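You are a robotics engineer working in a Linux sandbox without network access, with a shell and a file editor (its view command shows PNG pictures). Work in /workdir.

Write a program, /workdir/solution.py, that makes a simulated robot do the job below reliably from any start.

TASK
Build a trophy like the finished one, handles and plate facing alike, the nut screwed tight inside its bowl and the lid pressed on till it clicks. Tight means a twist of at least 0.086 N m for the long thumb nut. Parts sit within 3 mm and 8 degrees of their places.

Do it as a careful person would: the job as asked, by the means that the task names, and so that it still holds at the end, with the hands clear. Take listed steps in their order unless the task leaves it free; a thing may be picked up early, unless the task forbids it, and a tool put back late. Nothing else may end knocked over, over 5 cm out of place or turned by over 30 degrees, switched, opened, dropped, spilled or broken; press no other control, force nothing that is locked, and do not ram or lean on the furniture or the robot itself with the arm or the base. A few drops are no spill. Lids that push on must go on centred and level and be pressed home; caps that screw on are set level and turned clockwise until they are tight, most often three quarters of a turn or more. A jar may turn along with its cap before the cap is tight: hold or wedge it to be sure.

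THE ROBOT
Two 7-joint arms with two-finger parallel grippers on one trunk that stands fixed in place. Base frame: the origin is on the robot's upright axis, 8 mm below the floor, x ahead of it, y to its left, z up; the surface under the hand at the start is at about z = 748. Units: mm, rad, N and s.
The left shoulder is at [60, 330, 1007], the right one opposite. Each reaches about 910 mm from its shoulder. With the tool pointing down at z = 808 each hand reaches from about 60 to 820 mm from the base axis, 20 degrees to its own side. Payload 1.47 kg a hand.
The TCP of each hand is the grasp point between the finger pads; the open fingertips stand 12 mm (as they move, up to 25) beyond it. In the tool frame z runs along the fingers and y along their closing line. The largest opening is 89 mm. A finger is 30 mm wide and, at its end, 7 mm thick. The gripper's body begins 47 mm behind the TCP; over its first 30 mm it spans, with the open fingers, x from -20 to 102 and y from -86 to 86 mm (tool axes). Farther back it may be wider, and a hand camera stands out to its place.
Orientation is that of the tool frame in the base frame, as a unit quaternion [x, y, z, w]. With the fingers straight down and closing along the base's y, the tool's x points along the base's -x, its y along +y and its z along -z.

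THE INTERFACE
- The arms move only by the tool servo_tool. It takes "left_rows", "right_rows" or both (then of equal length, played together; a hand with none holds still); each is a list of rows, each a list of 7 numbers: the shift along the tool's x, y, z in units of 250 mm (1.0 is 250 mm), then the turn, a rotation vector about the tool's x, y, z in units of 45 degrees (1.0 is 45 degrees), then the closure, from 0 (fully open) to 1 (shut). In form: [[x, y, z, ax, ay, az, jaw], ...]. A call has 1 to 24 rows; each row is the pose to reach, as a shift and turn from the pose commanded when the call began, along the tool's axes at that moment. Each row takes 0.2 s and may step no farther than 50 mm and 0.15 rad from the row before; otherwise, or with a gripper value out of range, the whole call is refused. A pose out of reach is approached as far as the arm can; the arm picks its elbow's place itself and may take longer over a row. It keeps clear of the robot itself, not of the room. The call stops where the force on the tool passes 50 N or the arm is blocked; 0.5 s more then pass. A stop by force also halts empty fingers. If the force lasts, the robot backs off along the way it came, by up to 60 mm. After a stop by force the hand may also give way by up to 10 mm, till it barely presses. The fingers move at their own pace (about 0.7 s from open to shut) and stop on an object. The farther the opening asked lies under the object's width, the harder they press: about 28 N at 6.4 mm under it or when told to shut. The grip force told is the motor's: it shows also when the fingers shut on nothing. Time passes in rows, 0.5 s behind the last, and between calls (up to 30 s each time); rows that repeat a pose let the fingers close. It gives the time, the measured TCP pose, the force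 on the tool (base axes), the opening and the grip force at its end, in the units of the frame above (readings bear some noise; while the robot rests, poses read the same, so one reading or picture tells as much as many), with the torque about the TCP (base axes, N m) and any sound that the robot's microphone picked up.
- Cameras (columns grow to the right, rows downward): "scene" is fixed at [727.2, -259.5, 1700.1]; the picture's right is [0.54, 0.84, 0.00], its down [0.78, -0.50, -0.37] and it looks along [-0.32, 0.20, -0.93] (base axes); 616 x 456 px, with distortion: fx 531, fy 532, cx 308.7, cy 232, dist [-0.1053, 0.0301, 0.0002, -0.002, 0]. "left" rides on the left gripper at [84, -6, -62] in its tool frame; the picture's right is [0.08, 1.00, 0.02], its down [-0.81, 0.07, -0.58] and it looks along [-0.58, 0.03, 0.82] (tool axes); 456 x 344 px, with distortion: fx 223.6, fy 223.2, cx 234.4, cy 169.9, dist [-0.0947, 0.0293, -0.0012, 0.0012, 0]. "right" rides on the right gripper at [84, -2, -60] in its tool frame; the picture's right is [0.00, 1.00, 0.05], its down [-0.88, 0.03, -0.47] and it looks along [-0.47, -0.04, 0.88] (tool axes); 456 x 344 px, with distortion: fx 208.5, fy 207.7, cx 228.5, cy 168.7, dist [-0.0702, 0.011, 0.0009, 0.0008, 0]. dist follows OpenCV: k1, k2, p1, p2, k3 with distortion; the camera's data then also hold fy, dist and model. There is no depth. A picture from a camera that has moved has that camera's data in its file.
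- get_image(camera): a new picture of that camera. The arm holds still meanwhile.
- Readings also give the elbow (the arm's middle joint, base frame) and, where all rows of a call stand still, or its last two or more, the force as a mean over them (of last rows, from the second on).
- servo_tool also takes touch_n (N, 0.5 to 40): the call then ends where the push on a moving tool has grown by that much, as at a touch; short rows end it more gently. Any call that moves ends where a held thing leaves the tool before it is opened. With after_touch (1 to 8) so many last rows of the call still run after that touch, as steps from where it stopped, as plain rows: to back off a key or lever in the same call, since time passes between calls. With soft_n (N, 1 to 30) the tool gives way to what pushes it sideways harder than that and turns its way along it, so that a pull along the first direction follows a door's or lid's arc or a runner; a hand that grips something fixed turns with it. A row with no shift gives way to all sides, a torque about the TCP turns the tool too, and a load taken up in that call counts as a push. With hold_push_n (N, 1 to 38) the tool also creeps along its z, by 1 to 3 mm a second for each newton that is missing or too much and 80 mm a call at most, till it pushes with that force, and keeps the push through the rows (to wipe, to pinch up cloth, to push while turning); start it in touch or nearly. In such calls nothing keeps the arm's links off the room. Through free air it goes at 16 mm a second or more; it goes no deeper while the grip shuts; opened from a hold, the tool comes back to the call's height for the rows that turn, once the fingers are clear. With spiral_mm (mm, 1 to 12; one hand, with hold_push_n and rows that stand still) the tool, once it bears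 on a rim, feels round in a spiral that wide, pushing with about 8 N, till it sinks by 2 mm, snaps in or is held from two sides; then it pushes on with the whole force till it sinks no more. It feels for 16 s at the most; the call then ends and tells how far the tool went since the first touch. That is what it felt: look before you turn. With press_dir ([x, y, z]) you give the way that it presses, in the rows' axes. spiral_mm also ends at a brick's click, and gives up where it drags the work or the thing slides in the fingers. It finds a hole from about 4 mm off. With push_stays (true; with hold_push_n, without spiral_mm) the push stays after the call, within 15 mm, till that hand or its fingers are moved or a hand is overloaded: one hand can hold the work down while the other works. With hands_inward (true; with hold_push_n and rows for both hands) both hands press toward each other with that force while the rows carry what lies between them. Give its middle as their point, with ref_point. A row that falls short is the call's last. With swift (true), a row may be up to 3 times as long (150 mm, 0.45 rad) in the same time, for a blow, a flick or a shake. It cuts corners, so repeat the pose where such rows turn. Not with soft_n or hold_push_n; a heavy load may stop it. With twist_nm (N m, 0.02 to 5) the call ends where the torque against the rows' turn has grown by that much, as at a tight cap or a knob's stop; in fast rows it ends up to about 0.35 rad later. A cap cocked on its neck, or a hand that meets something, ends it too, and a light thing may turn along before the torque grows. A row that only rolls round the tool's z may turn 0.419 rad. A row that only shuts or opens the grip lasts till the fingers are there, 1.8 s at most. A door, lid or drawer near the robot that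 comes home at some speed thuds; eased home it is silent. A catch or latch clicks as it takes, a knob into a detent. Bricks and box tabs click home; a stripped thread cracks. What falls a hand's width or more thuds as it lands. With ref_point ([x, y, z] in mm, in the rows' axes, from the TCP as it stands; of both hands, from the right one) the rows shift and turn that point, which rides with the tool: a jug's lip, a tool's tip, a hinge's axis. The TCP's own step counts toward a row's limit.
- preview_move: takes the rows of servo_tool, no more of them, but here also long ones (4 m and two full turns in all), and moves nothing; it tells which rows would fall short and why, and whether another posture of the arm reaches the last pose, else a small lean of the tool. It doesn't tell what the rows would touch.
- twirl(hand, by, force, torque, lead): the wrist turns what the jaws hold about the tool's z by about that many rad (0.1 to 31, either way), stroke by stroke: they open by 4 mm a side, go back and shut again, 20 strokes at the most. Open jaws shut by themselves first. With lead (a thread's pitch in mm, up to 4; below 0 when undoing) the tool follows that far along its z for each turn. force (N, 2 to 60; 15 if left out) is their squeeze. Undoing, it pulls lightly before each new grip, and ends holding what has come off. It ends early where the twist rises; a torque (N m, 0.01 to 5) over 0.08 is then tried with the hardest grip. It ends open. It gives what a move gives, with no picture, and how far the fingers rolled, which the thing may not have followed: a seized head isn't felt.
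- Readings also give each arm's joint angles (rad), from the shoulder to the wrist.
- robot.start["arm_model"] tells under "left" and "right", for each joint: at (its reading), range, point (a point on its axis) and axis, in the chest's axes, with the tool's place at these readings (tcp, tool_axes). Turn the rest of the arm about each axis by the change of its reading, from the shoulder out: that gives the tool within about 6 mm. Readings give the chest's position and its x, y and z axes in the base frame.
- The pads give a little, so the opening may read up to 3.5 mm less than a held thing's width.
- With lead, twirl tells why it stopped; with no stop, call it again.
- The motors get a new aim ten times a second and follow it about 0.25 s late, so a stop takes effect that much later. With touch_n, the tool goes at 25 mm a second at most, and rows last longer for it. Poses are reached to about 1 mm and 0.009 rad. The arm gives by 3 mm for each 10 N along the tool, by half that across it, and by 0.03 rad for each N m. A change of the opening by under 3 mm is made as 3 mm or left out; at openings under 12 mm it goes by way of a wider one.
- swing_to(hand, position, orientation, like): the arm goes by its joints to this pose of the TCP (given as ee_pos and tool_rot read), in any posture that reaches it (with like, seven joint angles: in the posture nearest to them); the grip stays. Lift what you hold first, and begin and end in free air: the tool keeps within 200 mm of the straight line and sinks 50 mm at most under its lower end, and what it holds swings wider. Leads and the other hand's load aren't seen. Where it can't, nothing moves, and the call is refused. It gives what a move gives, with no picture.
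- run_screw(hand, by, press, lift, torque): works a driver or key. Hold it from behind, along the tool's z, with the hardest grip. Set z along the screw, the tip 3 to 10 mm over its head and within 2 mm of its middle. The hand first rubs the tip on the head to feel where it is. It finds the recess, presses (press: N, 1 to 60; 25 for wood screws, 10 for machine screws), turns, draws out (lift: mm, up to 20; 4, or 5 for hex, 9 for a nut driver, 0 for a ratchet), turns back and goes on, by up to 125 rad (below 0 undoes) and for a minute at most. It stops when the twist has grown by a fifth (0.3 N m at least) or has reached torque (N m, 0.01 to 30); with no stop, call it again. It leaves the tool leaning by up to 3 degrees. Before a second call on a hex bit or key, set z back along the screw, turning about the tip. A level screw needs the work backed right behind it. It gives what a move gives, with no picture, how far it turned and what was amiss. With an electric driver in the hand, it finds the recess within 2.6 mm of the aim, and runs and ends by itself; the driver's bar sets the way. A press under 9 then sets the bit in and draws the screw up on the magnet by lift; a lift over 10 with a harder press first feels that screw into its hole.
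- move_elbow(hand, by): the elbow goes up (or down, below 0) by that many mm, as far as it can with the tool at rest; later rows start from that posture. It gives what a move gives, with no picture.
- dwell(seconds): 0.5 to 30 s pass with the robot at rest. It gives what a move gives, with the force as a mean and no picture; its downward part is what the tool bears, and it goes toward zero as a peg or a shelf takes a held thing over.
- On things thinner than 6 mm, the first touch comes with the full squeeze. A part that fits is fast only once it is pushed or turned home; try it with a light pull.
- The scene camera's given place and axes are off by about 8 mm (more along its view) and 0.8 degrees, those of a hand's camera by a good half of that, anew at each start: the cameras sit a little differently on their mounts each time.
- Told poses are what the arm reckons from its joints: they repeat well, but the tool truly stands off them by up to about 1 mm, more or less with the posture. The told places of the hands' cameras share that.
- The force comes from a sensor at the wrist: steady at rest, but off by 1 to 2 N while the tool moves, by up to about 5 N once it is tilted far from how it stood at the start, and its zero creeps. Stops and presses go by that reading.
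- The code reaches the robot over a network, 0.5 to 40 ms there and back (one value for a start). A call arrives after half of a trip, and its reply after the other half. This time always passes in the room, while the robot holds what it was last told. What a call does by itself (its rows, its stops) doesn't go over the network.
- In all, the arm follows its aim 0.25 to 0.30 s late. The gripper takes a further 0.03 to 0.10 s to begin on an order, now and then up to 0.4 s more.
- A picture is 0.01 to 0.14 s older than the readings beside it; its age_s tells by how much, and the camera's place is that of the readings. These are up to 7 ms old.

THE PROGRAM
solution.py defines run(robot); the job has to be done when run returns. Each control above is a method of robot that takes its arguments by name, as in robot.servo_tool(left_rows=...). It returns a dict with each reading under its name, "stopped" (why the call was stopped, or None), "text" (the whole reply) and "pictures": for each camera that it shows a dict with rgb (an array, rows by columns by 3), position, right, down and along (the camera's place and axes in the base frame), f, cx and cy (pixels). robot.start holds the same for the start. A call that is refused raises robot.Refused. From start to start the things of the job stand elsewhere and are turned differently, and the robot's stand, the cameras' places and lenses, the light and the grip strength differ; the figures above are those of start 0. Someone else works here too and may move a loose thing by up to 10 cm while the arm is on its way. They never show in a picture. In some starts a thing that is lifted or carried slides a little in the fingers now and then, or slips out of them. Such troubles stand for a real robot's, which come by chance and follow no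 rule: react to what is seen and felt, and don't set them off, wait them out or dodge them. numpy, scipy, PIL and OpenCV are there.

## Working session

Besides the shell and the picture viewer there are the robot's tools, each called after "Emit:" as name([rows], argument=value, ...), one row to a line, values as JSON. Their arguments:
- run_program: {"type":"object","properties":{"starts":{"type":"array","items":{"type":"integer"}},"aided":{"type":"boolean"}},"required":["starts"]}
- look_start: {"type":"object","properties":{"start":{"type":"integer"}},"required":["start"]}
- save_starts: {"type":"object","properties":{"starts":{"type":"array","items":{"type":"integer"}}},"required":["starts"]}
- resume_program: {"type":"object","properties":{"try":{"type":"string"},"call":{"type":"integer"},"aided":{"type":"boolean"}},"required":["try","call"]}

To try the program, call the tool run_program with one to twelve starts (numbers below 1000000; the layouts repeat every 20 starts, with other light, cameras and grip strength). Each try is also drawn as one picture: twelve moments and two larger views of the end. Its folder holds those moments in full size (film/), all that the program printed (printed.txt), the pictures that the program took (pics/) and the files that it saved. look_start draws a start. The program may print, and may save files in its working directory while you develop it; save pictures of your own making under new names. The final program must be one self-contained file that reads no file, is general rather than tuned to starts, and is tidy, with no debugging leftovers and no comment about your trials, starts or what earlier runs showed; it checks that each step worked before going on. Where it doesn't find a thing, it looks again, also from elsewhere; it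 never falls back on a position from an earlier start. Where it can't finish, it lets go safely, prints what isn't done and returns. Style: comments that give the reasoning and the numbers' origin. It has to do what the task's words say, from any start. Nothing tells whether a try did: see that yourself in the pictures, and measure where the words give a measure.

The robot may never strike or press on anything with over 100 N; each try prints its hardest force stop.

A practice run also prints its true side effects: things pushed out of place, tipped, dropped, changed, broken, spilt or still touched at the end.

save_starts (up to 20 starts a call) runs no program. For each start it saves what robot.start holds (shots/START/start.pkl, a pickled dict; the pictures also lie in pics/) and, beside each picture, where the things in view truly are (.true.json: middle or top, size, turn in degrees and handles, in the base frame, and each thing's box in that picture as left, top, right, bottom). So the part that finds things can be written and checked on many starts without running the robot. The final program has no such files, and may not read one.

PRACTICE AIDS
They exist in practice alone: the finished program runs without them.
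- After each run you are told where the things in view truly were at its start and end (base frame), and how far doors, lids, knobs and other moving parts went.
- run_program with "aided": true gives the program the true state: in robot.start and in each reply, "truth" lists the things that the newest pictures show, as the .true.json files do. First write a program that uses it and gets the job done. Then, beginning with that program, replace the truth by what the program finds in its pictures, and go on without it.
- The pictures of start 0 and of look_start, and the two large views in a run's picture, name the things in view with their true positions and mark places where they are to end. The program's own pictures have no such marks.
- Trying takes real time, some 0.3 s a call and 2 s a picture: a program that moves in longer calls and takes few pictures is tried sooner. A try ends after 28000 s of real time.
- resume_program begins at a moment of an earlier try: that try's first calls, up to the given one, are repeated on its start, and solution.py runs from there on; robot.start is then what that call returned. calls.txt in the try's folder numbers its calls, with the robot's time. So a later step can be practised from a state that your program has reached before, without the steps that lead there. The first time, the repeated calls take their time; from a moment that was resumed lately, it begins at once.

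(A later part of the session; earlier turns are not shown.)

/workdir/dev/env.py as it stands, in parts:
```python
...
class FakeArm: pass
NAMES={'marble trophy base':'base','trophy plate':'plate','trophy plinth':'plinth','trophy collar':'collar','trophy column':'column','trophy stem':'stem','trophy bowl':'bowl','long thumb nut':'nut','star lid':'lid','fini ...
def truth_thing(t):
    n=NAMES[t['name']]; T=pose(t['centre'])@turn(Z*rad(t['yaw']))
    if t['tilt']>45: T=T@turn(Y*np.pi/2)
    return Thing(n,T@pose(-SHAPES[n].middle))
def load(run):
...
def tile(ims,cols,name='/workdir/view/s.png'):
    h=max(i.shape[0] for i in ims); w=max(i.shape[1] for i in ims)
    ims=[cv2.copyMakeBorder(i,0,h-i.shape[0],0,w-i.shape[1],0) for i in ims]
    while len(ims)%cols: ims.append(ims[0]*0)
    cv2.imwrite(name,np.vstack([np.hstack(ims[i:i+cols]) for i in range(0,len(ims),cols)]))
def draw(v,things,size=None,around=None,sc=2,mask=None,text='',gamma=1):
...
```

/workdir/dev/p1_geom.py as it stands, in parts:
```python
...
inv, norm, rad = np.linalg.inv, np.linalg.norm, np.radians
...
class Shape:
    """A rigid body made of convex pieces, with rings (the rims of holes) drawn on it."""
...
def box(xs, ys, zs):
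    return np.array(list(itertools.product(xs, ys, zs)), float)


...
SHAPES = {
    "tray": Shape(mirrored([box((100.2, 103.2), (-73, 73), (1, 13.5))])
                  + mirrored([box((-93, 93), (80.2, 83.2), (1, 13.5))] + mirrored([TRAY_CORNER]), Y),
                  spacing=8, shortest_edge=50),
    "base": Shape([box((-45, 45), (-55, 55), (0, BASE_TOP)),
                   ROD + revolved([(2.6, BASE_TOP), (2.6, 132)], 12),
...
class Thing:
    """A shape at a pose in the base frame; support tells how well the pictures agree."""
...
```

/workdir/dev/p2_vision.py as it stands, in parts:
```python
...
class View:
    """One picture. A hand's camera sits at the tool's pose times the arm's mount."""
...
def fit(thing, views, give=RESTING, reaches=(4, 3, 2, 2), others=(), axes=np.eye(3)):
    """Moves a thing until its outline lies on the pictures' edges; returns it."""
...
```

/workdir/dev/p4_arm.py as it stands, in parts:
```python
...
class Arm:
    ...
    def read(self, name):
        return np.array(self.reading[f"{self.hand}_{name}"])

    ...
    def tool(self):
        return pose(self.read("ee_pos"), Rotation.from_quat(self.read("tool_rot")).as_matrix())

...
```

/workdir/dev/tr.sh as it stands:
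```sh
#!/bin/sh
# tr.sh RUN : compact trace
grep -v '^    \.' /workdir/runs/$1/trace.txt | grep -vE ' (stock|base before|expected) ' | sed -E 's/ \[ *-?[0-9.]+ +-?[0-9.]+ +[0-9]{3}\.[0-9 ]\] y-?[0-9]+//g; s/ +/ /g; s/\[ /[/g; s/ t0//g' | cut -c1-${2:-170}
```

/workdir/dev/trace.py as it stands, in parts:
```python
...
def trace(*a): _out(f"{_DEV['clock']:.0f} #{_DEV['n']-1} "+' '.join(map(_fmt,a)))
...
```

```bash
cd /workdir && for r in 0 22 27; do echo == $r; tail -9 runs/015_start$r/trace.txt | sed -E 's/ q\[[^]]*\]//; s/ +/ /g' | cut -c1-170; done; dev/tr.sh 015_start27 | grep -E "CAUGHT|spiral|seated|in hand|inspect"
```

```text
== 0
 . 101.9 l [ 500. -175.8 865.5] e[0.4 0.1 0.8] r3 F[-0.4 -0.2 -0.1] w49.9 
102 #14 confirm <plate 0.38 [ 499. -175.1 767.2] y-169 t0 E[-1. 0.9 -0.8] t0 dy1>
 . 102.9 l [ 499. -174.8 840.4] e[0. 0.3 0.7] r2 F[ 0. 0. -0.4] w18.9 
 . 105.8 l [ 499.4 -175.1 795.3] e[0.4 0. 0.6] r3 F[ 0.2 -0.1 0. ] w18.9 ['touch_n'] 
 . 107.5 l [ 499.4 -175.1 795.3] e[0.4 0. 0.6] r3 F[0. 0. 0.] w2.6 
108 #14 gripped 2.60
 . 108.8 l [ 499.2 -175.1 809.6] e[ 0.2 0. -0.1] r2 F[ 0. -0.2 -0.4] w2.6 
 . 110.0 l [ 498.8 -175. 864.4] e[-0.2 0.1 -0.3] r2 F[-0.3 -0.1 0.2] w0.0 ['stopped in row 3 (left hand): the held thing left the tool; the commanded pose is now the meas
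110 #14 SETBACK stopped in row 3 (left hand): the held thing left the tool; the commanded pose is now the measured one
== 22
163 #19 MOVE <collar 0.76 [ 433.1 -104.9 744.3] y-2 t0 E[ 0.1 -0.9 -0.7] t0> left 10.73 35.00 56
 . 169.5 l [ 429.7 -106.2 1050.1] e[0.2 0. 0.1] r5 F[ 0.2 -0.7 0.1] w88.8 
 . 171.2 l [ 429.6 -106. 840.8] e[0.1 0.2 0.3] r4 F[-0.1 -1.2 0.2] w55.9 
171 #20 confirm <collar 0.70 [ 433. -104.2 744.3] y-2 t0 E[-0. -0.2 -0.7] t0>
 . 172.0 l [ 430.1 -105.4 815.9] e[0.7 0.2 0.4] r4 F[ 0.2 -0.7 0.3] w55.9 
 . 175.0 l [ 429.7 -105.1 770.8] e[0.3 0.5 0.3] r4 F[ 0.2 -0.9 0. ] w55.9 ['touch_n'] 
 . 176.1 l [ 429.7 -105.1 770.8] e[0.3 0.5 0.3] r4 F[ 0.3 -0.7 0. ] w0.0 
176 #20 gripped 0.00
176 #20 SETBACK the jaws didn't close on the collar
== 27
 . 326.8 l [ 572.6 27.4 1049.2] e[ 0.5 0.3 -0.8] r3 F[ 0.6 0.1 -0.2] w88.4 
 . 329.7 l [ 525.4 235.4 1050.5] e[-0.1 0.3 0.5] r4 F[0. 0.2 0.1] w88.7 
 . 331.3 l [526.3 235. 864. ] e[ 0.8 -0.1 0.7] r2 F[0.1 0.1 0.4] w73.6 
331 #32 confirm <bowl 0.61 [524.6 234.5 770. ] y-199 t0 E[-0.4 1.5 0. ] t0 dy-0>
 . 332.1 l [524.7 234.3 839.1] e[ 0.1 -0.2 0.8] r2 F[0.1 0. 0.2] w73.6 
 . 335.1 l [524.5 234.2 793.9] e[-0.1 -0.3 0.6] r1 F[0.1 0.2 0.3] w73.6 ['touch_n'] 
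 . 336.4 l [524.4 234.1 793.8] e[-0.2 -0.4 0.5] r1 F[-0.2 -0.1 0.2] w4.0 
336 #32 gripped 4.00
336 #32 SETBACK the jaws didn't close on the bowl
98 #13 inspect [16.1 2.6] <plate 0.73 E[0.2 -0.4 0. ] dy1>
124 #15 in hand <plate 0.76 t1 E[-1.6 0.1 -1.3] dy-0>
129 #15 seated [-0. -0.4 -0.6]
151 #18 in hand <plinth 0.64 t5 E[1.1 0.7 -0.6] dy0>
164 #18 seated [-0. -0.5 -0. ]
197 #21 in hand <collar 0.81 t1 E[-0. 1.2 5.1]>
208 #21 seated [0.1 0.6 0.9]
239 #24 in hand <column 0.78 E[-0.5 0.9 3. ] t1>
251 #24 seated [0.2 -0.3 -0.4]
277 #27 in hand <collar 0.84 t1 E[-0.4 -1.8 2.1]>
285 #27 seated [-0. 0.5 0.1]
314 #30 in hand <stem 0.61 t1 E[2. 0.8 -0.5] t1>
322 #30 seated [-0.1 -0.3 -0.1]
```

```bash
cd /workdir && cat >> dev/env.py <<'EOF'
def views(run,idx=None):
    S=pickle.load(open(f'/workdir/runs/{run}/views.pkl','rb')); V={}
    for i in (range(len(S)) if idx is None else idx):
        s=S[i]; a=FakeArm(); a.hand=s['cam']; l=[x for x in S if x['cam']==s['cam']][-1]; a.told_mount,a.mount,a.wood=s['told'],(s if i>11 else l)['mount'],l['wood']
        v=V[i]=View(dict(s['pic'],rgb=cv2.imdecode(s['pic']['rgb'],1)),a,s['width']); v.raw=s['truth']; v.truth=[truth_thing(t) for t in s['truth'] if t['name'] in NAMES]
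    return V
def nearest(v,name): return min([t for t in v.truth if t.name==name],key=lambda t:norm(t.middle-v.tool[:3,3]),default=None)
import re
def marks(run,tag): return [(int(m[1]),m[2]) for m in re.finditer(r'#(\d+) '+tag+r' <(\w+)',open(f'/workdir/runs/{run}/trace.txt').read())]
EOF
cat > dev/t10.py <<'EOF'
exec(open('/workdir/dev/env.py').read())
ims=[]
for r in sys.argv[2:]:
  for i,n in marks(r,sys.argv[1]):
    v=views(r,[i])[i]; t=nearest(v,n)
    if t: ims.append(draw(v,[t],300,t.middle+box((-32,32),(-32,32),(-20,20)),text=f'{r[-2:]} {i} {n}'))
tile(ims,5)
EOF
python3 dev/t10.py "in hand" 015_start14 015_start27; grep -h expected runs/015_start{14,27}/trace.txt | sed -E 's/ +/ /g; s/\[[^]]*\] y[-0-9]+ t[0-9]+//' ; grep -B9 SLID runs/015_start14/trace.txt | sed -E 's/ q\[[^]]*\]//; s/ +/ /g' | cut -c1-150
```

```text
135 #15 expected <plate 0.60  E[-0.6 -0.3 -0.4] t0 dy-0>
171 #18 expected <plinth 0.69  E[ 0.1 -0.5 -0.7] t0 dy0>
204 #21 expected <collar 0.70  E[ 0.1 0.1 -0.6] t0>
248 #24 expected <column 0.73  E[-0.8 -1.5 -0. ] t1>
300 #29 expected <collar 0.48  E[ 0.8 -0.6 0.3] t0>
338 #32 expected <stem 0.76  E[ 0.2 1. -1.1] t0>
382 #35 expected <bowl 0.59  E[-0.4 -0.8 -0.4] t0 dy0>
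415 #38 expected <nut 0.67  E[-0.1 -0.2 -0.2] t0>
631 #43 expected <lid 0.60  E[0. 0.3 0.1] t0 dy-0>
124 #15 expected <plate 0.60  E[-0.1 0. -0.9] t0 dy-0>
151 #18 expected <plinth 0.91  E[ 1.1 0.2 -0.5] t0 dy0>
197 #21 expected <collar 0.50  E[0. 0.7 0.5] t0>
239 #24 expected <column 0.70  E[ 0.8 1.4 -0.9] t1>
277 #27 expected <collar 0.70  E[-0.2 -0.1 -0.4] t0>
314 #30 expected <stem 0.60  E[ 1.6 0.7 -1.1] t1>
 . 267.9 l [ 415.3 -73.5 1050.2] e[ 0.3 -0.2 0.2] r5 F[-0.1 0.3 -0.2] w88.8 
 . 269.6 l [415.7 -73.7 849.7] e[ 0.7 -0.4 1.1] r5 F[0.1 0.2 0.1] w88.8 
270 #26 confirm <collar 0.47 [415.8 -73.3 750.3] y-0 t0 E[ 0.8 -0.3 -0.7] t0>
 . 271.0 l [414.9 -72.9 848.5] e[-0.1 0.4 -0.1] r5 F[ 0. 0.3 -0.4] w0.0 
 . 271.9 l [415.8 -73.3 803.7] e[-0. -0. 0.1] r5 F[0.1 0.2 0. ] w0.0 
 . 275.5 l [415.7 -73.4 778.8] e[-0.1 -0.1 4.2] r4 F[ 0.3 0.4 -0.2] w0.0 ['touch_n'] ['stopped in row 15 (left hand): the force on the tool changed by
 . 277.6 l [426.7 -83.8 778.6] e[ 0.2 0.1 -0.2] r5 F[-2.6 2.5 5.3] w0.0 ['hold_push_n'] 
 . 278.9 l [426.4 -83.4 846.1] e[-0.3 0.4 -2.5] r5 F[ 0. 0.4 -0.6] w0.0 
 . 280.3 l [426.6 -83.7 847.1] e[-0.1 0.1 -1.5] r5 F[ 0. 0.3 -0.3] w88.4 
280 #27 SLID [ 10.6 -10.6 0. ] [ 0.1 -0.5 0. ] <collar 0.53 [416. -73.7 750.3] y0 t0 E[ 1. 0.3 -0.7] t0> <tray 0.55 [ 436.7 -160.5 749.6] y63 t0 E[-0.
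```

View /workdir/view/s.png

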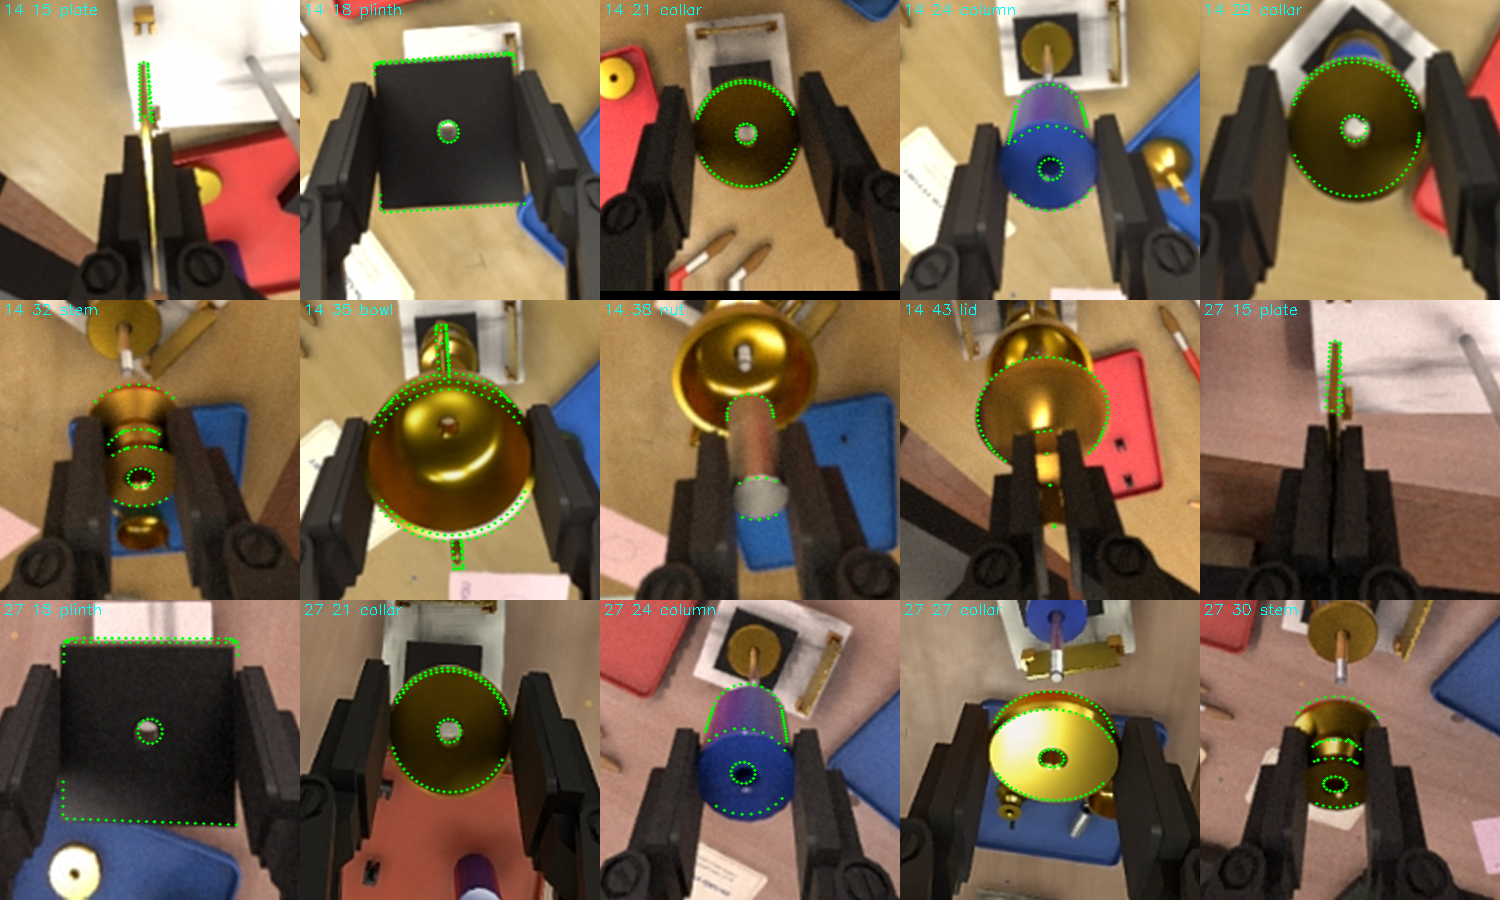

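```bash
cd /workdir && grep -B4 "seated \[ -0.1  -0.  100.6" runs/015_start14/trace.txt | sed -E 's/ q\[[^]]*\]//; s/ +/ /g' | cut -c1-150;  grep -B2 -A4 "CAUGHT" runs/015_start14/trace.txt | sed -E 's/ q\[[^]]*\]//; s/ +/ /g' | cut -c1-190
cat > dev/t11.py <<'EOF'
exec(open('/workdir/dev/env.py').read())
D={}
for r in sys.argv[1:]:
  for tag in ('in hand','confirm'):
    for i,n in marks(r,tag):
        v=views(r,[i])[i]; t=nearest(v,n)
        if t: D.setdefault(n,[]).append((v,t))
for n,L in D.items():
    out=[]
    for k in (.96,.98,1,1.02,1.04,1.06,1.08):
        sh=Shape([p*(k,k,1) for p in SHAPES[n].pieces],SHAPES[n].rings); s=[]
        for v,t in L:
            u=Thing(n,t.pose); u.shape=sh; s.append(fit(u,[v],(20,20,.02,1e-4,1e-4,.5)).support)
        out.append(np.mean(s))
    print(n,np.round(np.array(out)*100))
for n in ('collar','plinth','column'):
    out=[]
    for h in (3,3.3,3.6,3.9,4.2):
        sh=Shape(SHAPES[n].pieces,[(h,*r[1:]) for r in SHAPES[n].rings]); out.append(np.mean([fit(setattr(u:=Thing(n,t.pose),'shape',sh) or u,[v]).support for v,t in D[n]]))
    print(n,'hole',np.round(np.array(out)*100,1))
EOF
python3 dev/t11.py 015_start14 015_start27 015_start22
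```

```text
171 #18 base <base 0.69 [499.8 15.9 816.7] y-128 t0 E[ 0.8 -0.1 -0.3] t0 dy-0>
 . 172.4 l [512.1 8.8 923.8] e[-0.4 -0.5 -0.8] r3 F[-2.9 -0.5 1.1] w54.0 
 . 174.3 l [512.4 9. 914.6] e[-0.1 -0.3 -0. ] r2 F[-3.3 -0.7 0.9] w54.0 ['touch_n'] 
 . 176.2 l [512.4 9.3 901.5] e[-0.1 -0. 45.7] r2 F[-3. -0.9 0.9] w54.0 ['touch_n'] ['stopped in row 6 (left hand): the force on the tool changed by as
176 #18 seated [ -0.1 -0. 100.6]
 . 136.0 l [466.1 42.4 836.1] e[-0.2 0.2 -0.7] r3 F[-0.1 0.4 -0.1] w2.4 
 . 138.2 l [466.7 41.5 828.6] e[ 0.4 -0.7 1.8] r3 F[ 0.2 -0.3 -0.4] w2.4 ['touch_n'] ['stopped in row 7 (left hand): the force on the tool changed by as much as was asked; the commanded pose
138 #15 CAUGHT -3.20
 . 146.5 l [465.1 41.7 816.3] e[ -1.2 -0.5 -12.3] r11 F[-0.9 -0.6 1.4] w2.4 ['hold_push_n', 'spiral_mm'] ['the left tool went since the first touch: [-1.7, 0.3, -0.2]', 'stopped in row 4 (le
146 #15 spiral [ -1.2 -0.5 -15.5]
 . 147.6 l [465.7 42.2 816.3] e[0.6 0.5 4.5] r4 F[-0.2 0.7 0.3] w2.4 ['touch_n'] ['stopped in row 2 (left hand): the force on the tool changed by as much as was asked; the commanded pose now
148 #15 seated [-0.6 0. 0.5]
--
 . 416.6 r [511.1 8.1 948.5] e[-0.3 0.5 0.5] r3 F[-0.4 0.1 -0.5] w15.6 
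 . 418.5 r [511.4 7.7 941.6] e[0. 0.1 2.3] r3 F[-0.9 -0.2 -0.2] w15.6 ['touch_n'] ['stopped in row 6 (right hand): the force on the tool changed by as much as was asked; the commanded pose n
418 #38 CAUGHT -1.40
 . 435.7 r [511.6 6.5 937.3] e[ 0.2 -1.1 -4.3] r5 F[2.5 1.4 4.4] w15.6 ['hold_push_n', 'spiral_mm'] ['the right tool went since the first touch: [0.2, -1.1, -4.4]']
436 #38 spiral [ 0.2 -1.1 -5.7]
 . 436.9 r [512.2 7.2 936.9] e[0.6 0.7 3.6] r6 F[ 0.4 0.3 -0.7] w15.6 ['touch_n'] ['stopped in row 2 (right hand): the force on the tool changed by as much as was asked; the commanded pose n
437 #38 seated [ 0.8 -0.4 -0.4]
plate [59. 69. 66. 59. 55. 52. 47.]
plinth [70. 85. 72. 48. 36. 36. 37.]
collar [38. 46. 59. 72. 80. 79. 69.]
column [42. 53. 66. 78. 82. 79. 71.]
stem [56. 59. 62. 59. 52. 46. 37.]
bowl [53. 58. 63. 57. 46. 37. 36.]
nut [57. 65. 69. 72. 71. 69. 66.]
lid [51. 62. 63. 61. 48. 39. 33.]
collar hole [56.2 57.2 58.2 58.4 58. ]
plinth hole [67.1 69.  71.7 71.7 69.6]
column hole [65.  66.5 67.2 65.3 62.7]
```

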